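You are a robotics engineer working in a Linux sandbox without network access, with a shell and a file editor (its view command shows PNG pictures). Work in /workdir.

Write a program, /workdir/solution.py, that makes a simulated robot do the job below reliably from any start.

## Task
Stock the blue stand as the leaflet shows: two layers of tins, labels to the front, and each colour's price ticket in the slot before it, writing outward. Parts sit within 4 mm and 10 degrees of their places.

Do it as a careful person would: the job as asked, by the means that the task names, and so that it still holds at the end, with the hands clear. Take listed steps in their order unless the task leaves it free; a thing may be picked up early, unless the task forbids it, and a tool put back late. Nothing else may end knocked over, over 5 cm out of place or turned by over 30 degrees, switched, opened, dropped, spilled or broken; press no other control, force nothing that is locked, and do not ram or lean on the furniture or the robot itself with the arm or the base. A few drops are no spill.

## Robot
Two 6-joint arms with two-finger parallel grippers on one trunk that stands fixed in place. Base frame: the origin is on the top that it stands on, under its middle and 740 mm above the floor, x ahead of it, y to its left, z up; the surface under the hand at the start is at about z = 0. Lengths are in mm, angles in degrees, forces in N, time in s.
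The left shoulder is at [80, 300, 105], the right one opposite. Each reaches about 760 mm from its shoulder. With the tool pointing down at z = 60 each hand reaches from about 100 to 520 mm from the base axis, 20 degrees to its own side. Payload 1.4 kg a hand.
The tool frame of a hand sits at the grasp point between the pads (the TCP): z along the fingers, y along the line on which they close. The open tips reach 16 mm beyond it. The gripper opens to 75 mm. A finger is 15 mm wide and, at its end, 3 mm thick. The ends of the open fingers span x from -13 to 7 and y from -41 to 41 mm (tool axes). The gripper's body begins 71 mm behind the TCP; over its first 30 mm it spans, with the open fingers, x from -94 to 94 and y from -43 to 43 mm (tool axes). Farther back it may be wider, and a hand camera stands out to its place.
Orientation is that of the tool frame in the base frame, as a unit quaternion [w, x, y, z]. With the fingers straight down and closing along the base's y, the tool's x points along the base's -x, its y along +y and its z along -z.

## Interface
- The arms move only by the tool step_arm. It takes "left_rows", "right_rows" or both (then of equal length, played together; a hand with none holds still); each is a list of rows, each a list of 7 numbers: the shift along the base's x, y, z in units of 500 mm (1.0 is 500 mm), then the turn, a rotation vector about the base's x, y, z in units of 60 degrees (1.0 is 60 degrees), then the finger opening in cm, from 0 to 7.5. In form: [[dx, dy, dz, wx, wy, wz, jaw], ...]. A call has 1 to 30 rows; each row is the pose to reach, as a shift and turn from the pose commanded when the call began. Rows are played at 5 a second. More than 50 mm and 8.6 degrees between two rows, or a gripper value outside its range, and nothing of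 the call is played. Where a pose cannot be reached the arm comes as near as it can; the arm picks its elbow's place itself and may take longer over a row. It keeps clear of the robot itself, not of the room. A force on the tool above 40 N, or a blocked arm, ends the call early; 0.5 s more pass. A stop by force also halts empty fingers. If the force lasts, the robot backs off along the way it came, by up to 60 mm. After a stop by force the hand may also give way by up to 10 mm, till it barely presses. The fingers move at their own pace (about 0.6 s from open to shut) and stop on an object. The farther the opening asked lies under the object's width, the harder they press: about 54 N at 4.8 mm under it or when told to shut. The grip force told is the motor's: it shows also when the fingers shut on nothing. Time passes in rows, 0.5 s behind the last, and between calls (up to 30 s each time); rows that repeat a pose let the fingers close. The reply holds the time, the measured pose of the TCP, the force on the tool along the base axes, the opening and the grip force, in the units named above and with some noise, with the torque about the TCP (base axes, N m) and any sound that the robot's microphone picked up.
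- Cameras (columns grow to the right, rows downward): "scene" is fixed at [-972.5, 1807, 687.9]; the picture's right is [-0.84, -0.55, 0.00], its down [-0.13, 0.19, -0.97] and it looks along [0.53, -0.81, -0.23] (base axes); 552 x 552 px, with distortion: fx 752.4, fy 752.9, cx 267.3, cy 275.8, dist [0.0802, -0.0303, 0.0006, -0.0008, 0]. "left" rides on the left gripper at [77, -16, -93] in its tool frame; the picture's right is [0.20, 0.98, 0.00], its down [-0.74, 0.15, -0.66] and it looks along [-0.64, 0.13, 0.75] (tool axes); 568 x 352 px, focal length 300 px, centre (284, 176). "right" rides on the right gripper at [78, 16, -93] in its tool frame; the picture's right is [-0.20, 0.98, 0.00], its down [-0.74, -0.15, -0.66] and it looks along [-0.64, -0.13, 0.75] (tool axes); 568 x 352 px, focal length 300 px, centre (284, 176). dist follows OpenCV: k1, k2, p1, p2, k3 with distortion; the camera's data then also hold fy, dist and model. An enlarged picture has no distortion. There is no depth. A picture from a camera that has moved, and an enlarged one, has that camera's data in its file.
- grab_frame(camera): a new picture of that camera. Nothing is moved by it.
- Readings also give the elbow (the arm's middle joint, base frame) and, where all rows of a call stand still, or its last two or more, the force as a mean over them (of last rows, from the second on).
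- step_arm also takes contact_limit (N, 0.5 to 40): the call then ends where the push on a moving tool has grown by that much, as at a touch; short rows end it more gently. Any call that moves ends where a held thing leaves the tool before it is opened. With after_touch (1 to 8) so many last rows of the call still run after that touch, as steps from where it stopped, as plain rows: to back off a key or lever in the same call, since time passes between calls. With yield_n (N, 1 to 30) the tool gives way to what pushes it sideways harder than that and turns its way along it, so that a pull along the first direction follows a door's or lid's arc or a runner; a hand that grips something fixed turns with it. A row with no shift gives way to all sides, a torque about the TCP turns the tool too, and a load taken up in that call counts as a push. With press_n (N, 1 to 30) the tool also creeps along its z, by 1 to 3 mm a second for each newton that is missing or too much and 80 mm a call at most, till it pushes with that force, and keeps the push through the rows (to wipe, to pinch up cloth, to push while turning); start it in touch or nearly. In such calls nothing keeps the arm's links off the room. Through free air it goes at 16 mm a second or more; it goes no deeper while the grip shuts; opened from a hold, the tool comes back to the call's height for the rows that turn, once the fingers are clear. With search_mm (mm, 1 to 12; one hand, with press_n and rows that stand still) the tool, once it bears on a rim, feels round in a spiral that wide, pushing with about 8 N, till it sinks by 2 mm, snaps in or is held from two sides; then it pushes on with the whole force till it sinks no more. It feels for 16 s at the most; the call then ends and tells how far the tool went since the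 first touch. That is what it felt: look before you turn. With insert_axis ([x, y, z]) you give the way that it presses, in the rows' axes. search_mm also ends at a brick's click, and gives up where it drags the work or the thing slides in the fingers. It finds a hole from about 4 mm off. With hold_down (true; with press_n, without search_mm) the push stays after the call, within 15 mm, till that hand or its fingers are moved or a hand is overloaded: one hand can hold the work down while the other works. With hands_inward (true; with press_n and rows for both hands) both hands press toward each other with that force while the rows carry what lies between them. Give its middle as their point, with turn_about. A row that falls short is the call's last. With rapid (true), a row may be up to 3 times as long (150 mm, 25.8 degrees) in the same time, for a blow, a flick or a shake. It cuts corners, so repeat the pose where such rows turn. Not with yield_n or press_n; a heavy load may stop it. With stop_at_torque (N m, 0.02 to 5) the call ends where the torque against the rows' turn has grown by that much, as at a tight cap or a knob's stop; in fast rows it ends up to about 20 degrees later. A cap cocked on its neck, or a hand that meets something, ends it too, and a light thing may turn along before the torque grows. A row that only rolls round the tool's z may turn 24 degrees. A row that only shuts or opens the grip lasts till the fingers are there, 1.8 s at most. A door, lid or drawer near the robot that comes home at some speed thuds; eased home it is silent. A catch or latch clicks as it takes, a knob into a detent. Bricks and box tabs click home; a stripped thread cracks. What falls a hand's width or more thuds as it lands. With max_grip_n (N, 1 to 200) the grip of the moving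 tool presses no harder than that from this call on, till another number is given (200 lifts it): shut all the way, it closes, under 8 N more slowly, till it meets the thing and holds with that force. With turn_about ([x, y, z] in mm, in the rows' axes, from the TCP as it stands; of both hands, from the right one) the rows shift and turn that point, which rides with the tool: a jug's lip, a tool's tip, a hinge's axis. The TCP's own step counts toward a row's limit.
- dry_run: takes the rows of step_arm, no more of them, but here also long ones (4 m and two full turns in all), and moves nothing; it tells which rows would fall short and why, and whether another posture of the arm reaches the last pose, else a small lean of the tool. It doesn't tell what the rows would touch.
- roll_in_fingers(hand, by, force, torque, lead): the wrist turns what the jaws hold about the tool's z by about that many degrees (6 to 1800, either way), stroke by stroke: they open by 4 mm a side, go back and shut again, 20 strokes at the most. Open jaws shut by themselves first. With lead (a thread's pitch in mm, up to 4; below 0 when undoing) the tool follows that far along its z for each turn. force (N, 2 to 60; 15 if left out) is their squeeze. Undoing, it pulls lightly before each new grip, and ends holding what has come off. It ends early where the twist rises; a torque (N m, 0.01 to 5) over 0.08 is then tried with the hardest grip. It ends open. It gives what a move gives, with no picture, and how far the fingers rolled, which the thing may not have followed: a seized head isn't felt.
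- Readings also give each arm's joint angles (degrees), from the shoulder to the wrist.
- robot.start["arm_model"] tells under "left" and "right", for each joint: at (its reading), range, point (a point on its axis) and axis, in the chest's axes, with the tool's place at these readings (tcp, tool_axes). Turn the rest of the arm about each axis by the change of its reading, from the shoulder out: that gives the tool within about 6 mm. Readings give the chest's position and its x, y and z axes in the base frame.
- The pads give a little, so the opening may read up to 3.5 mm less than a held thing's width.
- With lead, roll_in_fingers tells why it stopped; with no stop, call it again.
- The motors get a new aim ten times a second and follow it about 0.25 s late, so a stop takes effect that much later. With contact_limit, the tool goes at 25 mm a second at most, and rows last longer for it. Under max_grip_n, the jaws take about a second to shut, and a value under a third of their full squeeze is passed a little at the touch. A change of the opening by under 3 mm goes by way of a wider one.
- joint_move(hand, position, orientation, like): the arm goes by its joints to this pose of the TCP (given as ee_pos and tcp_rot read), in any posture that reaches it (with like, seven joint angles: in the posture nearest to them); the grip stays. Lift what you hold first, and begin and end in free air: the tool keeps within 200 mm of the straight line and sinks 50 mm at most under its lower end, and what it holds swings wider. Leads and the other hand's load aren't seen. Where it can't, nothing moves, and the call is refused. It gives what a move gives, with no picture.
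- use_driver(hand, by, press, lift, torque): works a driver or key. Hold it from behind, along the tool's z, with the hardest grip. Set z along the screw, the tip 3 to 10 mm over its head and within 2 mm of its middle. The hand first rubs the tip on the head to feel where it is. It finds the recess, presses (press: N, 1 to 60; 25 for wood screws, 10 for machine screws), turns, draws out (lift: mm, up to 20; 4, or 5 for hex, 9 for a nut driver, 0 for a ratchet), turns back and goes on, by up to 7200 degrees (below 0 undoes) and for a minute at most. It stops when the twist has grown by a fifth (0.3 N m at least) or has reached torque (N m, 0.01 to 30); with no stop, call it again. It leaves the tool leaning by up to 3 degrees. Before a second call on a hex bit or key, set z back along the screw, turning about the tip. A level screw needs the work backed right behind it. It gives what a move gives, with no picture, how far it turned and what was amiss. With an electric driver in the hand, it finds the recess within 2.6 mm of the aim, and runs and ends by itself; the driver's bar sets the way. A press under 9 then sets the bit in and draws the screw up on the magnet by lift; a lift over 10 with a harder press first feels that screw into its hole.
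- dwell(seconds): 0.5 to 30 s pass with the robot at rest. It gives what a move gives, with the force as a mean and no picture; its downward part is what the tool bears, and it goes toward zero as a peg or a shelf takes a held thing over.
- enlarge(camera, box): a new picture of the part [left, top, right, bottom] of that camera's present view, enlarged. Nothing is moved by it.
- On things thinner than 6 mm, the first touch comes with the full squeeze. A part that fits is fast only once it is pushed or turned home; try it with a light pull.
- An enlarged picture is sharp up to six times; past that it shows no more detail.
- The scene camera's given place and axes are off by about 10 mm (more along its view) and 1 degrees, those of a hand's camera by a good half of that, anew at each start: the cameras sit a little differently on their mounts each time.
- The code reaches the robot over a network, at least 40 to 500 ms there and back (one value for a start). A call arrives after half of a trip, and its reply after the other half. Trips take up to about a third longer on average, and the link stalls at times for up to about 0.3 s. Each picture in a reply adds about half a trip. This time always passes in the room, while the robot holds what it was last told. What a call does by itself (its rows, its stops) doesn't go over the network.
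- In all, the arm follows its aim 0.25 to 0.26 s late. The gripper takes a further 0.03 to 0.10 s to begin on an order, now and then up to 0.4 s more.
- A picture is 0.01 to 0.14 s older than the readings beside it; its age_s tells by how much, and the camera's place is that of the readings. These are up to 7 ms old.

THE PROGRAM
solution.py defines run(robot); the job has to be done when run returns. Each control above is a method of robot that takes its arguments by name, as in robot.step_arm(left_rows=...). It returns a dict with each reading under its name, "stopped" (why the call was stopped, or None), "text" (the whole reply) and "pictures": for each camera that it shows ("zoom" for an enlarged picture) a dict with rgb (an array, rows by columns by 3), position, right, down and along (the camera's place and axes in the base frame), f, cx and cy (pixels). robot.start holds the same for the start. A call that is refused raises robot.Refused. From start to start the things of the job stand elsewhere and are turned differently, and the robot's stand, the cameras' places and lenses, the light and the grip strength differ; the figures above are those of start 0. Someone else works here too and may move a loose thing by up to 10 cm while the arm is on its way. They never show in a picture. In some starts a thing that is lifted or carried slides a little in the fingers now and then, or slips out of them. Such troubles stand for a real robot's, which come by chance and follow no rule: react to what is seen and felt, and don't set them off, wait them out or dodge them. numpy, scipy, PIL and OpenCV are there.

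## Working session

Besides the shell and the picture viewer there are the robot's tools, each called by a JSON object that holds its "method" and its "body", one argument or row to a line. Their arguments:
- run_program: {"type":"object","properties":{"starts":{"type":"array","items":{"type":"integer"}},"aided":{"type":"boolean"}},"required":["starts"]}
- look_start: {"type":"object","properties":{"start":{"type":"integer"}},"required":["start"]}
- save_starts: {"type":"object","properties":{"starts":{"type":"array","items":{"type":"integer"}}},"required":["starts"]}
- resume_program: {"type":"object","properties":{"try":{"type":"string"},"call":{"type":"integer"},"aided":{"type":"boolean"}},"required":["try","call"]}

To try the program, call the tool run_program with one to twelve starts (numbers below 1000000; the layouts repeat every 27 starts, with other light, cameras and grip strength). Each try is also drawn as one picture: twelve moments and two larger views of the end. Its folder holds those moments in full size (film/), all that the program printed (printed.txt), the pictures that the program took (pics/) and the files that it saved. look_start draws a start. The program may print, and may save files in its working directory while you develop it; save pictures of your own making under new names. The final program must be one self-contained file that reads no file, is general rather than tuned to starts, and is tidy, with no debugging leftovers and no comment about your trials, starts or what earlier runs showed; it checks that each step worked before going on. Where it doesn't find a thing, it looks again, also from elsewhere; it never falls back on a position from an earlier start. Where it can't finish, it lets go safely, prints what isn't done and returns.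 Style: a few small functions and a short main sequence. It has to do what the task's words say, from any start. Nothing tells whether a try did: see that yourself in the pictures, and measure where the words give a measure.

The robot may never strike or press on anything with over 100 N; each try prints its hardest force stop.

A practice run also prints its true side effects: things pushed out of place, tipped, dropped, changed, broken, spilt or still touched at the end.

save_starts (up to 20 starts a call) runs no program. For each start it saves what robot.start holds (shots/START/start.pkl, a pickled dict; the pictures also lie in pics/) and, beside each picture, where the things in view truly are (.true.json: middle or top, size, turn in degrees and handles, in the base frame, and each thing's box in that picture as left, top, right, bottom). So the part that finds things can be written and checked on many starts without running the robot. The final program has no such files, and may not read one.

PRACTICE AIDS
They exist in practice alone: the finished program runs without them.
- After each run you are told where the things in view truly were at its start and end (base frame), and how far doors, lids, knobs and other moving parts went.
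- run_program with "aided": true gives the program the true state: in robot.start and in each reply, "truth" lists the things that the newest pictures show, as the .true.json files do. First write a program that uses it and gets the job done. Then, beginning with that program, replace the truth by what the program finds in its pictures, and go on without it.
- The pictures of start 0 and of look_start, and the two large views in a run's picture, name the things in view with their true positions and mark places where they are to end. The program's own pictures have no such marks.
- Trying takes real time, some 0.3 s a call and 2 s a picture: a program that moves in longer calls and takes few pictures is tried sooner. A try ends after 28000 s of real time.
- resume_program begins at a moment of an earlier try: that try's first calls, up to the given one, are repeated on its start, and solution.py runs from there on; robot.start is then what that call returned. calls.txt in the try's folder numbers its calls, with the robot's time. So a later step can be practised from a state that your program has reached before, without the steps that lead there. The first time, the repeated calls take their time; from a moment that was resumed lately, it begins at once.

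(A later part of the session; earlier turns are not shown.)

```bash
cd /workdir; ls; wc -l src/*; cat src/a_geom.py src/b_vision.py
```

```text
dev
old
pics
runs
shots
solution.py
src
start0
  100 src/a_geom.py
  243 src/b_vision.py
  361 src/c_things.py
  215 src/d_arm.py
  136 src/e_plan.py
  434 src/f_job.py
 1489 total
"""Stock the blue stand: two layers of tins, labels to the front, then the four price tickets."""
from contextlib import suppress

import cv2
import numpy as np
from scipy.ndimage import gaussian_filter1d, maximum_filter
from scipy.signal import fftconvolve
from scipy.spatial import ConvexHull
from scipy.spatial.transform import Rotation

DEG, FAR = np.pi / 180, 2000
RNG = np.random.default_rng(0)


# ---------------------------------------------------------------- poses (4 x 4 matrices, also stacked)

def pose(rotation, position):
    T = np.zeros(np.broadcast_shapes(np.shape(rotation)[:-2], np.shape(position)[:-1]) + (4, 4))
    T[..., :3, :3], T[..., :3, 3], T[..., 3, 3] = rotation, position, 1
    return T


def shift(x=0, y=0, z=0):
    return pose(np.eye(3), np.stack(np.broadcast_arrays(x, y, z), -1))


def turn(axis, angle):
    i, j = (axis + 1) % 3, (axis + 2) % 3
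    T = np.tile(np.eye(4), np.shape(angle) + (1, 1))
    T[..., i, i] = T[..., j, j] = np.cos(angle)
    T[..., j, i] = np.sin(angle)
    T[..., i, j] = -T[..., j, i]
    return T


def inv(T):
    back = np.swapaxes(T[..., :3, :3], -1, -2)
    return pose(back, -(back @ T[..., :3, 3:])[..., 0])


def apply(T, points):
    return np.asarray(points) @ np.swapaxes(T[..., :3, :3], -1, -2) + T[..., None, :3, 3]


def from_vector(v):
    """Pose from a shift and a rotation vector."""
    v = np.array(v, float)
    return pose(Rotation.from_rotvec(v[..., 3:].reshape(-1, 3)).as_matrix().reshape(v.shape[:-1] + (3, 3)), v[..., :3])


def to_vector(T):
    rotation = Rotation.from_matrix(T[..., :3, :3].reshape(-1, 3, 3)).as_rotvec()
    return np.concatenate([T[..., :3, 3], rotation.reshape(T.shape[:-2] + (3,))], -1)


def norm(v):
    return np.linalg.norm(v, axis=-1)


def grid(*axes):
    return np.stack(np.meshgrid(*axes, indexing='ij'), -1).reshape(-1, len(axes)).astype(float)


# ---------------------------------------------------------------- kinematics

UPPER, FORE, WRIST, TCP = 264.0, 252.2, 74.0, shift(44, 0, 166.3)
CHAIN = [(shift(), 2), (shift(20), 1), (shift(z=UPPER), 1), (shift(z=FORE), 1), (shift(z=WRIST), 0), (shift(), 2)]
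LIMITS = np.array([[-140, -80, 20, -74, -75, -118], [140, 110, 155, 101.7, 75, 118]]) * DEG


def links(base, q):
    """The frames of the six joints and, last, of the tool."""
    frames = [base]
    for i, (offset, axis) in enumerate(CHAIN):
        frames.append(frames[-1] @ offset @ turn(axis, q[..., i]))
    return frames[1:] + [frames[-1] @ TCP]


def joints(base, T):
    """Joint angles for a tool pose; out of reach, the elbow is straight."""
    T = inv(base) @ T @ inv(TCP)
    swing = np.arctan2(T[..., 1, 3], T[..., 0, 3])
    T = turn(2, -swing) @ T
    pitch = np.arctan2(T[..., 0, 2], T[..., 2, 2]) % (2 * np.pi)
    out, up = T[..., 0, 3] - 20 - WRIST * np.sin(pitch), T[..., 2, 3] - WRIST * np.cos(pitch)
    elbow = np.arccos(np.clip((out ** 2 + up ** 2 - UPPER ** 2 - FORE ** 2) / (2 * UPPER * FORE), -1, 1))
    shoulder = np.arctan2(out, up) - np.arctan2(FORE * np.sin(elbow), UPPER + FORE * np.cos(elbow))
    return np.stack([swing, shoulder, elbow, pitch - shoulder - elbow, -np.arcsin(np.clip(T[..., 1, 2], -1, 1)),
                     np.arctan2(T[..., 1, 0], T[..., 1, 1])], -1)


def margin(q):
    """Degrees left to the nearest joint limit, or to where the wrist gets too near the base's axis."""
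    out = 20 + np.sin(np.cumsum(q[..., 1:4], -1)) @ [UPPER, FORE, WRIST]
    return np.minimum(np.minimum(q - LIMITS[0], LIMITS[1] - q).min(-1) / DEG, (out - 40) / 5)


def grip(azimuth, tilt):
    """Fingers down, closing level; the camera looks toward azimuth and the fingers lean that way by tilt."""
    return turn(2, azimuth) @ turn(1, np.pi - tilt)


# ---------------------------------------------------------------- solids (convex, as rows of planes)

def box(low, high):
    return grid(*zip(low, high))


def prism(profile, *ys):
    """The corners at both ends of a profile in x and z."""
    return np.array([[(x, y, z) for x, z in profile] for y in ys], float)


def hull(points):
    return np.unique(ConvexHull(np.reshape(points, (-1, 3))).equations.round(7), axis=0)


def block(low, high):
    return hull(box(low, high))


def placed(T, solids):
    return [solid @ inv(T) for solid in solids]


def distance(solids, points):
    """From each point to the nearest solid; a little short near corners."""
    flat = np.c_[points.reshape(-1, 3), np.ones(points.size // 3)].astype(np.float32)
    solids = [s.astype(np.float32) for s in solids]
    parts = [np.min([(s @ part.T).max(0) for s in solids], 0) for part in np.array_split(flat, len(flat) // 8000 + 1)]
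    return np.concatenate(parts).reshape(points.shape[:-1])


def first_hit(solids, rays):
    """How far rays from the origin get, in multiples of their length."""
    nearest = np.full(rays.size // 3, np.inf)
    for s in solids:
        slope = s[:, :3] @ rays.reshape(-1, 3).T + 1e-12
        t = -s[:, 3:] / slope
        enter, leave = np.where(slope < 0, t, 0).max(0), np.where(slope > 0, t, np.inf).min(0)
        nearest = np.where(enter < leave, np.minimum(enter, nearest), nearest)
    return nearest.reshape(rays.shape[:-1])


def segment(a, b, step):
    """Points along a line and the direction at each, as rows of six."""
    n = int(norm(b - a) / step) + (norm(b - a) > 2)
    return np.array([np.r_[a + (b - a) * (k + .5) / n, (b - a) / norm(b - a)] for k in range(n)]).reshape(-1, 6)


def outline(corners, step):
    return np.vstack([segment(a, b, step) for a, b in zip(corners, np.roll(corners, -1, 0))])


def wires(ends, step):
    """All edges of a prism."""
    return np.vstack([outline(end, step) for end in ends] + [segment(a, b, 1.3 * step) for a, b in zip(*ends)])


def tinted(edges, colour):
    """Edges with the colour weights of the step expected across them (zeros: any step)."""
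    return np.c_[edges, np.broadcast_to(colour, (len(edges), 3))]


# ---------------------------------------------------------------- fitting models to pictures

def camera_pose(data):
    return pose(Rotation.from_matrix(np.transpose([data['right'], data['down'], data['along']])).as_matrix(), data['position'])


class Picture:
    """A hand camera's picture, white-balanced on the grey hand. M always is a model's pose in this camera's frame."""

    def __init__(self, data, camera, hand):
        rgb, self.camera, self.hand = np.array(data['rgb'], np.float32), camera, hand
        self.f, self.centre, self.size = data['f'], np.array([data['cx'], data['cy']]) - .5, np.array(rgb.shape[1::-1])
        spots = grid(*(np.arange(4, n, 8) for n in self.size))
        rgb /= np.median(sample(rgb, spots[np.isfinite(first_hit(hand, self.rays(spots)))]), 0) + 3
        self.rgb = rgb * 170 / np.percentile(rgb[::4, ::4].mean(-1), 90)

    def pixels(self, points):
        return points[..., :2] / np.maximum(points[..., 2:], 1) * self.f + self.centre

    def rays(self, pixels):
        return np.concatenate([(pixels - self.centre) / self.f, np.ones_like(pixels[..., :1])], -1)

    def inside(self, pixels, rim=2):
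        return ((pixels >= rim) & (pixels <= self.size - 1 - rim)).all(-1)

    def across(self, M, edges):
        """Where a model's edge points show, and the unit normals there."""
        at = self.pixels(apply(M, edges[:, :3]))
        along = self.pixels(apply(M, edges[:, :3] + .5 * edges[:, 3:6])) - at
        return at, along[:, ::-1] * [1, -1] / (norm(along)[:, None] + 1e-9)

    def unhidden(self, points, solids, rim=0):
        """Which points (camera frame) show, with that many pixels to spare."""
        at = self.pixels(points)
        shown = self.inside(at) & (points[..., 2] > 20)
        around = at[shown] + rim * np.array([[[1, 0]], [[-1, 0]], [[0, 1]], [[0, -1]]])[:4 if rim else 1]
        shown[shown] = (first_hit(solids, self.rays(around)) > points[shown][:, 2]).all(0)
        return shown


def sample(image, pixels):
    flat = pixels.reshape(-1, pixels.shape[-2], 2).astype(np.float32)
    values = cv2.remap(image, flat, None, cv2.INTER_LINEAR, borderMode=cv2.BORDER_REPLICATE)
    return values.reshape(pixels.shape[:-1] + image.shape[2:])


def spread(*deviations):
    """Covariance of a pose from its deviations: three in mm, three in degrees."""
    return np.diag((np.array(deviations) * np.repeat([1, DEG], 3)) ** 2)


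def blur_for(picture, M, covariance, points):
    """By how many pixels the points in view may be off."""
    probes = apply(M @ from_vector(RNG.multivariate_normal(np.zeros(6), covariance, 30)), points)
    seen = picture.inside(picture.pixels(probes.mean(0))) & (probes[..., 2].min(0) > 20)
    return np.median(norm(picture.pixels(probes).std(0))[seen]) if seen.any() else 0


def search(score, covariance, blurs, count):
    """Cross-entropy search, from coarse to fine, for the move with the best score(moves, blur, mean)."""
    mean, scatter, weight = np.zeros(6), covariance, np.linalg.inv(covariance)
    for k, blur in enumerate(blurs):
        moves = RNG.multivariate_normal(mean, scatter, count if k else 5 * count)
        scores = score(moves, blur, mean) - .003 * (moves @ weight * moves).sum(1)
        best = moves[np.argsort(-scores)[:25]]
        mean, scatter = best.mean(0), 1.3 * np.cov(best.T) + .03 * scatter
    return mean


def strength(steps, weights):
    return np.where(weights.any(-1), (steps * weights).sum(-1), .6 * norm(steps))


def seek(picture, M, edges_at, covariance):
    """Bring a model's edges near to the steps in the picture."""
    def score(moves, blur, mean):
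        edges = edges_at(M @ from_vector(mean))[::2]
        if len(edges) < 5:
            return np.zeros(len(moves))
        normal = picture.across(M @ from_vector(mean), edges)[1] * blur
        at, image = picture.pixels(apply(M @ from_vector(moves), edges[:, :3])), cv2.GaussianBlur(picture.rgb, (0, 0), blur)
        return np.tanh(strength(sample(image, at + normal) - sample(image, at - normal), edges[:, 6:]) / 30).mean(-1)
    doubt = blur_for(picture, M, covariance, edges_at(M)[:, :3])
    return M @ from_vector(search(score, covariance, np.geomspace(np.clip(doubt / 2, 1.5, 7), 1.2, 7), 250))


def find_edges(picture, M, edges, reach):
    """Look along each edge's normal for its step."""
    at, normal = picture.across(M, edges)
    steps = np.arange(-reach - 3, reach + 3.1, .5)
    line = at[:, None] + steps[:, None] * normal[:, None]
    colours = sum(sample(picture.rgb, line + k * normal[:, None, ::-1] * [1, -1]) for k in (-.8, 0, .8)) / 3
    height = strength(2 * gaussian_filter1d(colours, 1.4, axis=1, order=1), edges[:, None, 6:])
    peak = (height > np.roll(height, 1, 1)) & (height >= np.roll(height, -1, 1)) & (height > 3)
    peak &= picture.inside(line, 1) & (abs(steps) <= reach)
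    row, k = np.arange(len(at)), (peak * np.minimum(height, 20) * (1 - .5 * abs(steps) / reach)).argmax(1)
    a, b, c = (height[row, k + i] for i in (-1, 0, 1))
    offset = steps[k] + .25 * (a - c) / np.minimum(a - 2 * b + c, -1e-6)
    return peak[row, k], at + normal * offset[:, None], normal


def refine(picture, M, edges_at, prior, covariance, reaches):
    """Fit M to a model's edges. Gives the pose, what the picture tells of it, and which edges fit."""
    weight = np.linalg.inv(covariance)
    for reach in reaches:
        edges = edges_at(M)
        if len(edges) < 10:
            return M, np.zeros((6, 6)), np.zeros(1, bool)
        found, target, normal = find_edges(picture, M, edges, reach)
        for _ in range(3):
            points = apply(M, edges[:, :3])
            error = ((target - picture.pixels(points)) * normal).sum(1)
            push = np.c_[normal, -(normal * points[:, :2]).sum(1) / points[:, 2]] * picture.f / points[:, 2:] @ M[:3, :3]
            J = np.c_[push, np.cross(edges[:, :3], push)]
            trust = found / (1 + (4 * error / reach) ** 2)
            information = J.T * trust @ J
            gradient = J.T @ (trust * error) - weight @ to_vector(inv(prior) @ M)
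            M = M @ from_vector(np.linalg.solve(information + weight, gradient))
    return M, information, found & (abs(error) < .6 + .15 * picture.f / points[:, 2])


def silhouette(picture, M, solids, edges, colour):
    """Those edges that bound the solids in the picture, with the step expected there."""
    at, normal = picture.across(M, edges)
    hits = first_hit(placed(M, solids), picture.rays(at + np.array([1.5, -1.5, .1, -.1])[:, None, None] * normal))
    depth, clear = apply(M, edges[:, :3])[:, 2], np.isinf(hits)
    keep = (clear[0] != clear[1]) & (clear[2] | clear[3]) & (abs(hits[:2].min(0) - depth) < .06 * depth)
    return tinted(edges, np.outer(np.where(clear[0], -1, 1), colour))[keep]


# ---------------------------------------------------------------- the stand: its frame is the world's
# The origin lies on the table under the middle of the row, x points to the back and y to the left.

FLOOR, RAIL_TOP, SLOT_X, WALL_Y, PITCH = 18, 21, -72.5, 224.3, 55.5
SLOT_YS = PITCH * np.array([3, 1, -1, -3])
BLUE, DARK = np.array([-1, 0, 1]), -np.ones(3) / 3
SIDE_WALL = ([(-59.6, 19), (-59.6, 41.2), (20.3, 49.4), (63, 49.4), (63, 19)],
             [(20.3, 49.4), (50.4, 84), (63, 84), (63, 49.4)])
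BLUE_PARTS = [  # the ticket rail, two guide strips, the cap of the back, the side walls
    prism([(-80.8, 0), (-80.8, RAIL_TOP), (-63, RAIL_TOP), (-63, 20)], -240, 240),
    prism([(-37.8, 18.8), (-37.8, 22.4), (-33, 22.4), (-30.8, 19.5)], -WALL_Y, WALL_Y),
    prism([(38.2, 19), (38.2, 22.2), (33, 22.2), (30, 18.2)], -WALL_Y, WALL_Y),
    prism([(61, 85.9), (59.9, 87), (59.9, 97), (60.6, 97.8), (73.5, 97.8), (74.5, 97), (74.5, 86.5)], -239, 239),
] + [prism(profile, s * WALL_Y, s * 239.8) for profile in SIDE_WALL for s in (1, -1)]
BLUE_SOLIDS = [hull(part) for part in BLUE_PARTS]
BLUE_EDGES = np.vstack([wires(part, 6) for part in BLUE_PARTS])
SLOT = np.array([(-2.5, -34.25, 0), (2.5, -34.25, 0), (2.5, 34.25, 0), (-2.5, 34.25, 0)]) + (SLOT_X, 0, RAIL_TOP)
SLOT_EDGES = tinted(np.vstack([segment(SLOT[i - 1], SLOT[i], 2 if i % 2 else 10) + (0, y, 0, 0, 0, 0)
                               for y in SLOT_YS for i in range(4)]), DARK)
DISPLAYS = [hull(prism([(115, 0), (115, 95), (270, 355), (410, 355), (410, 0)], -225, 225)),  # the leaflet's easel,
            block((-180, 528, 0), (FAR, FAR, 150)), block((125, 590, 0), (FAR, FAR, 380))]  # the next stand and its leaflet
STAND_PATCHES = np.vstack(  # points with a weight for being blue
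    [np.c_[grid([x], np.linspace(-215, 215, 15), [z]), [w] * 15] for x, z, w in (
        (-78, 20, 2), (-66, 20, 1), (-50, 18, -2), (-35, 21, 1), (-18, 18, -1), (18, 18, -1), (35, 21, 1),
        (50, 18, -1), (68, 98, 2), (-95, 0, -2))]
    + [np.c_[grid(np.linspace(-55, 15, 6), [y, -y], [z]), [w] * 12] for y, z, w in (
        (234, 44, 4), (200, 18, -2), (265, 30, -2))])


def stand_edges(picture, M, blockers):
    slots = SLOT_EDGES[picture.unhidden(apply(M, SLOT_EDGES[:, :3] + [0, 0, 1]), placed(M, BLUE_SOLIDS[3:]))]
    edges = BLUE_EDGES[picture.inside(picture.pixels(apply(M, BLUE_EDGES[:, :3])))]
    edges = np.vstack([silhouette(picture, M, BLUE_SOLIDS, edges, BLUE), slots])
    return edges[picture.unhidden(apply(M, edges[:, :3]), blockers, 4)]


def fit_stand(picture, covariance, blockers):
    """The stand's pose, from a camera pose that is about as far off as the covariance says."""
    M = prior = inv(picture.camera)
    doubt = blur_for(picture, M, covariance, STAND_PATCHES[:, :3])
    if doubt > 6:
        blueness = picture.rgb @ BLUE / (picture.rgb.sum(-1) + 60)
        blue = np.clip((blueness - np.percentile(blueness, 30) - .09) * 25, 0, 1).astype(np.float32)

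        def score(moves, blur, mean):
            at = picture.pixels(apply(prior @ from_vector(moves), STAND_PATCHES[:, :3]))
            return sample(cv2.GaussianBlur(blue, (0, 0), blur), at) * picture.inside(at) @ STAND_PATCHES[:, 3] / 100
        M = M @ from_vector(search(score, covariance, np.geomspace(min(doubt / 3, 9), 1.2, 10), 800))
    return refine(picture, M, lambda M: stand_edges(picture, M, blockers), prior, covariance, (8, 5, 3, 2, 2))
```

```bash
cd /workdir; cat src/c_things.py
```

```text
# ---------------------------------------------------------------- tins and tickets (the front of each faces its -x)

COLOURS = 'green', 'red', 'yellow', 'orange'  # from left to right, as on the leaflet
TIN_HALF, TIN_RADIUS, LABEL_RADIUS, LABEL_HALF, TRAY = 43.75, 26.5, 26.2, 40.1, 4
LEVELS = np.array([TRAY, FLOOR, FLOOR + 2 * TIN_HALF]) + TIN_HALF  # of a tin's middle: tray, first and second layer
AROUND = np.arange(0, 360, 5) * DEG
TABLE_TOP = grid(np.arange(-250, 331, 58), np.arange(-480, 481, 60), [40], [.15])  # places to look at, with their weights
PULL_TURNS, PULL_Z = np.array([-1.2, -.6, 0, .6]), 41.5  # of each kind's ring pull against its label
PULL_SIDE = [(13.7, 2), (12.4, 6), (9.3, 8.6), (4.4, 9.1), (-3, 8.7), (-10.5, 7.3), (-19.5, 3.9), (-21.4, 0)]
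PULL = outline(np.array([(x, s * y, PULL_Z) for s in (1, -1) for x, y in PULL_SIDE[::s]]), 3)


def kinds(rgb, palette):
    """For each colour the kind that it belongs to, or -1. A palette has hues, their widths, least saturations and values."""
    hue, saturation, value = cv2.cvtColor(rgb.reshape(1, -1, 3), cv2.COLOR_RGB2HSV)[0].T
    off = abs((hue[:, None] - palette[0] + 180) % 360 - 180)
    _, width, pale, dark = np.array(palette)[:, off.argmin(1)]
    return np.where((off.min(1) < width) & (saturation > pale) & (value > dark), off.argmin(1), -1).reshape(rgb.shape[:-1])


def wall(azimuth, z, radius=LABEL_RADIUS):
    azimuth, z = np.broadcast_arrays(azimuth, z)
    return np.stack([-radius * np.cos(azimuth), -radius * np.sin(azimuth), z], -1)


def ring(azimuths, z, radius=LABEL_RADIUS):
    return np.c_[wall(azimuths, z, radius), wall(azimuths + np.pi / 2, 0, 1)]


def seam(azimuth, zs):
    return np.c_[wall(azimuth, zs), np.tile([0, 0, 1], (len(zs), 1))]


def field(*corners):
    """The outline of a pale field on a label, from corners given by the way round the tin and the height."""
    round_, z, _, onward, up, _ = outline(np.c_[corners, np.zeros(len(corners))], 2.5).T
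    azimuths = round_ / LABEL_RADIUS
    return np.c_[wall(azimuths, z), wall(azimuths + np.pi / 2, up, onward)]


def oblong(left, right, low, high):
    return field((left, high), (right, high), (right, low), (left, low))


TABLE, BARCODE, TITLE = (-70.7, -40, -18, 32), (41.9, 70, -18, 4.2), (-25.6, 25.6, 19.7, 34.7)
DISC = field(*np.c_[np.sin(AROUND[::2]), np.cos(AROUND[::2])] * 15.8 - (0, 4))
FIELDS = [np.vstack([oblong(*TABLE), oblong(*BARCODE), front]) for front in (oblong(*TITLE), DISC)]  # for two kinds each
PALE = [TABLE, BARCODE, TITLE, (-18, 18, -15, 15)], [TABLE, BARCODE, (-14, 14, -18, 10)]


def facing(points, eye):
    """The cosine at which points on a tin's wall are seen."""
    return ((eye - points) * points * [1, 1, 0]).sum(-1) / norm(eye - points) / LABEL_RADIUS


def on_stand(T):
    return (abs(T[..., 0, 3] + 12) < 73) & (abs(T[..., 1, 3]) < WALL_Y)


def yaw(T):
    return np.arctan2(T[1, 0], T[0, 0])


def grips(tilts, azimuths, ahead, up):
    """Tool poses in a thing's frame, by tilt and azimuth, with the TCP that far from the middle."""
    return turn(2, azimuths) @ (shift(ahead, 0, up) @ grip(0, np.array(tilts) * DEG))[:, None]


def blockers(picture, things, but=None):
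    """What may hide something in the picture, in the camera's frame."""
    near = [t for t in things if t is not but and norm(t.pose[:3, 3] - picture.camera[:3, 3]) < 600]
    return picture.hand + placed(inv(picture.camera), [solid for thing in near for solid in thing.solids()])


class Thing:
    """A tin or a ticket, as it is or as it shall be."""
    fallen = False

    def __init__(self, kind, T):
        self.kind, self.pose, self.tries = kind, T, 0

    def __str__(self):
        return '%s %s at y %d, z %d' % (COLOURS[self.kind], self.NAME, *self.pose[1:3, 3])

    def solids(self):
        return placed(self.pose, [self.SOLID])

    def like(self, other):
        return self.NAME == other.NAME and self.kind == other.kind

    def same(self, other):
        return self.near(other.pose, 15 if self.NAME == other.NAME and self.kind != other.kind else 40)

    def near(self, T, mm, degrees=180):
        off = to_vector(inv(T) @ self.pose)
        return norm(off[:2]) < mm and abs(off[2]) < max(mm, 4) and norm(off[3:]) <= degrees * DEG

    def sits(self, goal):
        """Whether it is at the goal; the more tries that has cost, the more of the tolerance may be used."""
        return self.like(goal) and self.near(goal.pose, *np.multiply(self.TOLERANCE, min(.62 + .03 * goal.tries, .92)))

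    def fit(self, picture, prior, covariance, blockers, least=25):
        """Find the pose near the prior one. Gives the share of its edges that show, or 0 if it isn't there."""
        def edges_at(M):
            edges = self.edges(picture, M)
            return edges[picture.unhidden(apply(M, edges[:, :3]), blockers, 2)]
        M = inv(picture.camera) @ prior
        if len(edges_at(M)) < least:
            return 0
        M, _, good = refine(picture, seek(picture, M, edges_at, covariance), edges_at, M, covariance, (4, 3, 2))
        if good.sum() > least and good.mean() > .5 and self.coloured(picture, M, blockers):
            self.pose = picture.camera @ M
            return good.mean()
        return 0


class Tin(Thing):
    SOLID = hull([wall(AROUND[::6], z, 27.5) for z in (-TIN_HALF, TIN_HALF)])
    SKIN, FOOT = wall(*grid(AROUND[::9], np.linspace(-1, 1, 5) * TIN_HALF).T, 27.5), shift(z=-TIN_HALF)
    GRIPS = grips([-50, -30, -15, 0, 10, 20, 28, 36, 50], AROUND[::2], 0, TIN_HALF - 22)
    GRIP_COSTS = np.c_[[8, 2.5, 1.2, .6, .2, 0, .4, 1.2, 8]]
    NAME, COUNT, TURNS, WIDTH, OPENING, TOLERANCE = 'tin', 4, 36, 53, 75, (4, 10)
    PALETTE = [120, 2, 46, 27], [65, 30, 12, 30], [.12, .55, .62, .62], [10, 25, 45, 50]
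    TINTS = np.array([(-1, .5, 0), (1, -.6, -.4), (.4, .6, -1), (1, -.5, -.5)])
    RESTING, HELD = spread(3, 3, 1, .5, .5, 4), spread(2, 2, 3, 2, 2, 3)  # how far off it may be
    AREA = np.vstack([grid(np.arange(-170, 200, 40), np.outer([1, -1], np.arange(270, 490, 40)).ravel(), [91], [1]), TABLE_TOP])
    SLANT = 0, 0, .55

    def at_rest(self):
        """The nearest pose in which it stands as usual."""
        x, y, z = self.pose[:3, 3]
        return shift(x, y, LEVELS[1 + (z > 100)] if on_stand(self.pose) else LEVELS[0]) @ turn(2, yaw(self.pose))

    def way_out(self, T, solids):
        """Shifts that lead from resting at T into free air: on the stand forward first, and off a lone neighbour."""
        if not on_stand(T) or T[2, 2] < .99:
            return np.array([(0, 0, 6), (0, 0, 35), (0, 0, 70), (0, 0, 105)])
        left, right = distance(solids, T[:3, 3] + [(0, 38, -30), (0, -38, -30)]) < 0
        aside = 10 * (int(right) - int(left))
        if T[2, 3] < 100:
            return np.array([(0, 0, 6), (-22, aside, 9), (-22, aside, 55), (-22, aside, 102)])
        return np.array([(0, 0, 5), (-22, aside, 9), (-48, aside, 14), (-72, aside, 25)])

    def edges(self, picture, M):
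        eye, tint = inv(M)[:3, 3], self.TINTS[self.kind]
        rims = [ring(AROUND, s * (TIN_HALF - .55), TIN_RADIUS) for s in (1, -1)]
        plain = [rim[(facing(rim[:, :3], eye) < 0) == (s * eye[2] > TIN_HALF)] for rim, s in zip(rims, (1, -1))]
        if norm(eye[:2]) > .3 * norm(eye):
            middle, half = np.arctan2(-eye[1], -eye[0]), np.arccos(LABEL_RADIUS / norm(eye[:2]))
            plain += [seam(middle + s * half, np.arange(-38, 39, 3)) for s in (1, -1)]
        label = tinted(np.vstack([ring(AROUND, -LABEL_HALF), ring(AROUND, LABEL_HALF) * [1, 1, 1, -1, -1, -1],
                                  FIELDS[self.kind // 2]]), tint)
        pull = (PULL.reshape(-1, 3) @ turn(2, PULL_TURNS[self.kind])[:3, :3].T).reshape(-1, 6)
        over_rim = pull[:, :3] + (eye - pull[:, :3]) * (TIN_HALF - PULL_Z) / max(eye[2] - PULL_Z, .1)
        return np.vstack([tinted(np.vstack(plain), 0), label[facing(label[:, :3], eye) > .25],
                          tinted(pull[norm(over_rim[:, :2]) < 24], (0, .3, .7))])

    def coloured(self, picture, M, blockers):
        return True

    def gripped(self, hold):
        """The pads bring the tin to their middle."""
        return hold @ shift(y=inv(hold)[1, 3])

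    def read(self, picture, blockers):
        """The tin that stands here: its kind from the label's colour, its turn from the ring pull. None if unclear."""
        M = inv(picture.camera) @ self.pose
        points = wall(*grid(AROUND, np.arange(0, 39, 4)).T)
        points = apply(M, points[facing(points, inv(M)[:3, 3]) > .25])
        points = points[picture.unhidden(points, blockers, 2)]
        if len(points) < 30 or picture.unhidden(apply(M, PULL[:, :3]), blockers).mean() < .85:
            return None
        votes = np.bincount(kinds(sample(picture.rgb, picture.pixels(points)), self.PALETTE) + 1, minlength=5)[1:]
        match = match_pull(picture, M)
        if votes.max() < max(.15 * len(points), .75 * votes.sum()) or match.max() < .35:
            return None
        tin = Tin(votes.argmax(), self.pose @ turn(2, AROUND[match.argmax()] - PULL_TURNS[votes.argmax()]))
        return tin if tin.fit(picture, tin.pose, spread(2, 2, 2, .4, .4, 3), blockers) else None


class FallenTin(Tin):
    """A tin in any other posture. It may also be gripped across its side, so lightly that the tips stay above a tray's rim."""
    TILTS = np.outer([1, -1], [50, 62, 76, 90, 104, 118, 130]).ravel()
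    GRIPS = np.vstack([Tin.GRIPS, grips(TILTS, AROUND[::2], -9 * np.sign(TILTS), (90 - abs(TILTS)) * .55)])
    GRIP_COSTS = np.vstack([Tin.GRIP_COSTS, np.c_[9 + abs(abs(TILTS) - 90) / 40]])
    fallen, OPENING, RESTING = True, 65, spread(4, 4, 4, 4, 4, 6)

    def at_rest(self):
        return self.pose


def find_lids(picture, z):
    """Where round lids show at this height: a ring filter on the picture's plan view."""
    camera, ahead = picture.camera[:3, 3], picture.camera[:3, 2]
    if camera[2] < z + 40:
        return []
    corner = camera[:2] + ahead[:2] * min((camera[2] - z) / max(-ahead[2], .1), 250) - 240
    points = apply(inv(picture.camera), grid(corner[0] + np.arange(480), corner[1] + np.arange(480), [z])).reshape(480, 480, 3)
    coarse = points[2::4, 2::4]
    shown = np.kron(picture.unhidden(coarse, picture.hand) & (norm(coarse) < min(2.4 * (camera[2] - z), 450)), np.ones((4, 4)))
    down, right = np.gradient(cv2.GaussianBlur(np.log(sample(picture.rgb, picture.pixels(points)) + 25), (0, 0), .7), axis=(0, 1))
    grain = ((down + 1j * right) ** 2).sum(-1)
    offsets = np.arange(-29, 30)[:, None] + 1j * np.arange(-29, 30)
    hoop = np.clip(2.2 - abs(abs(offsets) - 26), 0, 1)
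    cover = fftconvolve(shown, hoop, 'same') / hoop.sum()
    score = fftconvolve(grain / (abs(grain) + .004) * shown, hoop * np.exp(-2j * np.angle(offsets)), 'same').real
    score *= (cover > .7) / np.maximum(cover, .7) / hoop.sum()
    return [shift(*(corner + at), z - TIN_HALF) for at in np.argwhere((score == maximum_filter(score, 41)) & (score > .4))]


def detail(image):
    return cv2.GaussianBlur(image, (0, 0), 1) - cv2.GaussianBlur(image, (0, 0), 5)


def match_pull(picture, M):
    """How well the lid matches a ring pull turned by each of the angles AROUND."""
    drawn = np.zeros((91, 91), np.float32)
    cv2.fillPoly(drawn, [np.rint(45 + 2 * PULL[:, 1::-1]).astype(np.int32)], 1)
    cv2.circle(drawn, (45, 54), 13, 0, -1)
    cv2.circle(drawn, (45, 21), 6, 0, -1)
    span = np.arange(-26.5, 27, .5)
    lid = sample(picture.rgb[..., 2], picture.pixels(apply(M, grid(span, span, [PULL_Z]))).reshape(len(span), len(span), 2))
    lid, drawn = np.tanh(8 * detail(np.log(lid + 20))), detail(drawn)
    turned = [cv2.warpAffine(drawn, cv2.getRotationMatrix2D((45, 45), angle / DEG, 1), (91, 91)) for angle in AROUND]
    return np.array([cv2.matchTemplate(lid, one, cv2.TM_CCORR).max() for one in turned]) / abs(drawn).sum()


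FRONT = wall(*grid(np.arange(-60, 61, 10) * DEG, np.linspace(-38, 38, 20)).T)  # of a label, and points just beside it
BESIDE = np.vstack([grid([-3], [-29, 29], np.linspace(-36, 36, 9)), wall(*grid(np.arange(-60, 61, 15) * DEG, [-43, 43]).T)])
FLIPS = turn(0, np.array([[0], [np.pi]])) @ turn(2, AROUND)


def label_weights(kind):
    """For each of the FLIPS, weights for the label's colour at FRONT and BESIDE."""
    x, y, z = np.moveaxis(apply(inv(FLIPS), FRONT), -1, 0)
    round_ = np.arctan2(-y, -x) * LABEL_RADIUS
    pale = np.any([(left < round_) & (round_ < right) & (low < z) & (z < high) for left, right, low, high in PALE[kind // 2]], 0)
    return np.dstack([(1 - 1.8 * pale) / len(FRONT), np.full(pale.shape[:2] + (len(BESIDE),), -.7 / len(BESIDE))])


def height(axes):
    """Of a tin's middle above its lowest point."""
    return TIN_RADIUS * norm(axes[..., :2]) + TIN_HALF * abs(axes[..., 2])


def tumbled(picture, pixels):
    """Random poses of a tin that covers these pixels, with its front to the camera."""
    eye, rays, count = picture.camera[:3, 3], picture.rays(pixels) @ picture.camera[:3, :3].T, len(pixels)
    axes = RNG.normal(size=(count, 3)) * np.c_[np.ones((count, 2)), RNG.choice([0, 0, 1, 10], count)]
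    axes /= norm(axes)[:, None]
    z = RNG.choice([TRAY, TRAY, FLOOR, 100], count) + height(axes)
    middles = np.c_[eye[:2] + rays[:, :2] * ((z + 15 - eye[2]) / rays[:, 2].clip(max=-.01))[:, None] + RNG.normal(0, 17, (count, 2)), z]
    sides = np.cross(axes, middles - eye)
    sides /= norm(sides)[:, None]
    return pose(np.stack([np.cross(sides, axes), sides, axes], -1), middles)[(norm(middles - eye) < 400) & (abs(middles[:, 1]) < 530)]


def depth_map(picture, things):
    """How far away the hand, the displays and the things are at each pixel."""
    cells = grid(*(np.arange(1.5, n, 4) for n in picture.size)).reshape(*picture.size // 4, 2)
    depths = first_hit(blockers(picture, things) + placed(inv(picture.camera), DISPLAYS), picture.rays(cells))
    return np.float32(np.kron(depths.T.clip(max=FAR), np.ones((4, 4))))


def find_fallen_tin(picture, kind, things):
    """A tin in any posture, where its colour shows and nothing known accounts for that; and whether it is beyond doubt."""
    coloured, depths = kinds(cv2.GaussianBlur(picture.rgb, (0, 0), 1), Tin.PALETTE) == kind, depth_map(picture, things)
    evidence = np.float32((coloured - .3) * (depth_map(picture, [t for t in things if t.kind == kind]) == FAR))
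    pixels, weights = np.argwhere(cv2.blur(evidence, (5, 5)) > .5)[:, ::-1], label_weights(kind)
    poses = tumbled(picture, RNG.choice(pixels, 8000) * 1.) if len(pixels) > 100 else []
    if not len(poses):
        return None, False

    def cover(T, blur, weights):
        points, eye = apply(inv(picture.camera) @ T, np.vstack([FRONT, BESIDE])), (inv(T) @ picture.camera)[:, :3, 3]
        at, sunk = picture.pixels(points), np.where(on_stand(T), FLOOR, 2) + height(T[:, :3, 2]) - T[:, 2, 3]
        shown = picture.inside(at) & (sample(depths, at) > points[..., 2])
        match = weights @ (sample(cv2.GaussianBlur(evidence, (0, 0), blur), at) * shown).T
        return match * np.sqrt(-eye[:, 0].clip(max=0) / norm(eye)) - .02 * sunk.clip(0)

    first, options = poses[cover(poses, 3, np.vstack(weights[:, ::3])).max(0).argmax()], []
    for flips, pattern in zip(FLIPS, weights):
        T = first @ from_vector(search(lambda moves, blur, _: cover(first @ from_vector(moves), blur, pattern).max(0),
                                       spread(12, 8, 10, 14, 14, 3), np.geomspace(4, 1.2, 9), 200))
        match = cover(T[None], 1.2, pattern)
        tin = FallenTin(kind, T @ flips[match.argmax()])
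        options.append((tin.fit(picture, tin.pose, tin.RESTING, blockers(picture, things), 90), match.max(), tin))
    share, match, tin = max(options, key=lambda option: (option[0] + .1) * option[1])
    if tin.near(Tin.at_rest(tin), 8, 7):
        tin = Tin(kind, tin.pose)
    return tin if match > .22 else None, share > .72


class Ticket(Thing):
    CORNERS = prism([(-1.5, -23), (1.5, -23), (1.5, 23), (-1.5, 23)], -33, 33)
    SOLID, EDGES = hull(CORNERS), wires(CORNERS, 1.2)
    SKIN, FOOT = grid([0], [-33, 0, 33], [-23, 0, 23]), shift(z=-23)
    TILTS = np.r_[-40:0:10, 0:50:5]
    GRIPS = np.vstack(shift(y=np.array([0, -23, 23])[:, None, None]) @ grips(TILTS, np.array([-90, 90]) * DEG, 0, 15) @ shift(z=-10))
    GRIP_COSTS = np.add.outer([0, 1, 1], ((TILTS - 10) / 22) ** 2).reshape(-1, 1)
    NAME, COUNT, TURNS, WIDTH, OPENING, TOLERANCE = 'ticket', 1, 1, 3, 18, (8, 22)  # in its slot, it is free to lean
    PALETTE = [172, -2, 48, 29], [20, 14, 10, 9], [.25, .45, .55, .62], [35, 45, 60, 90]
    TINTS = np.array([(-.75, 1.1, -.35), (1, -.6, -.4), (.4, .6, -1), (1, -.5, -.5)])
    RESTING, HELD = spread(2, 2.5, 1, 1, 3, 2), spread(1, 2, 2, 3, 1, 1)
    AREA = np.vstack([grid(np.arange(-230, -80, 35), np.arange(-210, 211, 35), [45], [1]), TABLE_TOP * [1, 1, 1, .3]])
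    SLANT = .4, 0, .45
    LEVEL, LEAN = 29, -5 * DEG  # it goes into a slot leaning forward, which keeps the hand off the tins

    def at_rest(self):
        x, y, z = apply(self.pose, [(0, 0, -15)])[0] + (0, 0, 15)
        z, lean = (self.LEVEL + 2, self.LEAN) if abs(x - SLOT_X) < 8 else (np.clip(z, 23, self.LEVEL), 0)
        return shift(x, y, z - 15) @ turn(1, lean) @ turn(2, yaw(self.pose)) @ shift(z=15)

    def way_out(self, T, solids):
        across = np.clip(-100 - T[0, 3], -25, 45)
        return np.array([(5 * T[0, 2], 0, 17), (5 * T[0, 2], 0, 21), (.3 * across, 0, 60), (across, 0, 105)])

    def edges(self, picture, M):
        edges = self.EDGES[apply(picture.camera @ M, self.EDGES[:, :3])[:, 2] > RAIL_TOP + 3]
        return silhouette(picture, M, [self.SOLID], edges, self.TINTS[self.kind])

    def coloured(self, picture, M, blockers):
        """Whether its colour shows along its top, for the rack has edges much like its own."""
        points = apply(M, grid([0], np.arange(-30, 31, 3), [23, 22, 19, 15]))
        points = points[picture.unhidden(points, blockers, 2)]
        return len(points) < 10 or (kinds(sample(picture.rgb, picture.pixels(points)), self.PALETTE) == self.kind).mean() > .25

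    def gripped(self, hold):
        """The pads lay the ticket flat between them."""
        across = np.sign(hold[0, 1]) * np.eye(3)[0]
        down = hold[:3, 2] * [0, 1, 1] / norm(hold[1:3, 2])
        return pose(np.c_[np.cross(across, down), across, down], hold[:3, 3] * [0, 1, 1])

    def read(self, picture, blockers):
        """This ticket, fitted and with its written face as its front. None if unclear."""
        if not self.fit(picture, self.pose, spread(6, 6, 2.5, .5, 1.5, 25), blockers, 50):
            return None
        M = inv(picture.camera) @ self.pose
        eye, face = inv(M)[:3, 3], apply(M, grid([0], np.arange(-26, 27), np.arange(-2, 18)))
        colours = sample(picture.rgb, picture.pixels(face))
        ink = np.log(colours.sum(1) + 20).std()
        if (abs(eye[0]) < .3 * norm(eye) or not picture.unhidden(face, blockers, 3).all() or .11 < ink < .16
                or (kinds(colours, self.PALETTE) == self.kind).mean() < .4):
            return None
        return Ticket(self.kind, self.pose @ turn(2, np.pi * ((eye[0] > 0) == (ink > .14))))


def find_tickets(picture):
    """A ticket for each patch of a ticket's colour, not yet checked."""
    colours, found = kinds(cv2.GaussianBlur(picture.rgb, (0, 0), 1), Ticket.PALETTE), []
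    for kind in range(4):
        mask = cv2.morphologyEx(np.uint8(colours == kind), cv2.MORPH_OPEN, np.ones((3, 3)))
        _, _, sizes, middles = cv2.connectedComponentsWithStats(cv2.morphologyEx(mask, cv2.MORPH_CLOSE, np.ones((5, 5))))
        for area, ray in zip(sizes[1:, 4], picture.rays(middles[1:]) @ picture.camera[:3, :3].T):
            depth = (picture.camera[2, 3] - Ticket.LEVEL - 8) / max(-ray[2], .01)
            x, y, _ = picture.camera[:3, 3] + depth * ray
            if -330 < x < SLOT_X + 15 and abs(y) < 310 and depth < 380 and 200 < area * (depth / picture.f) ** 2 < 4000:
                found.append(Ticket(kind, shift(x, y, Ticket.LEVEL)))
    return found
```

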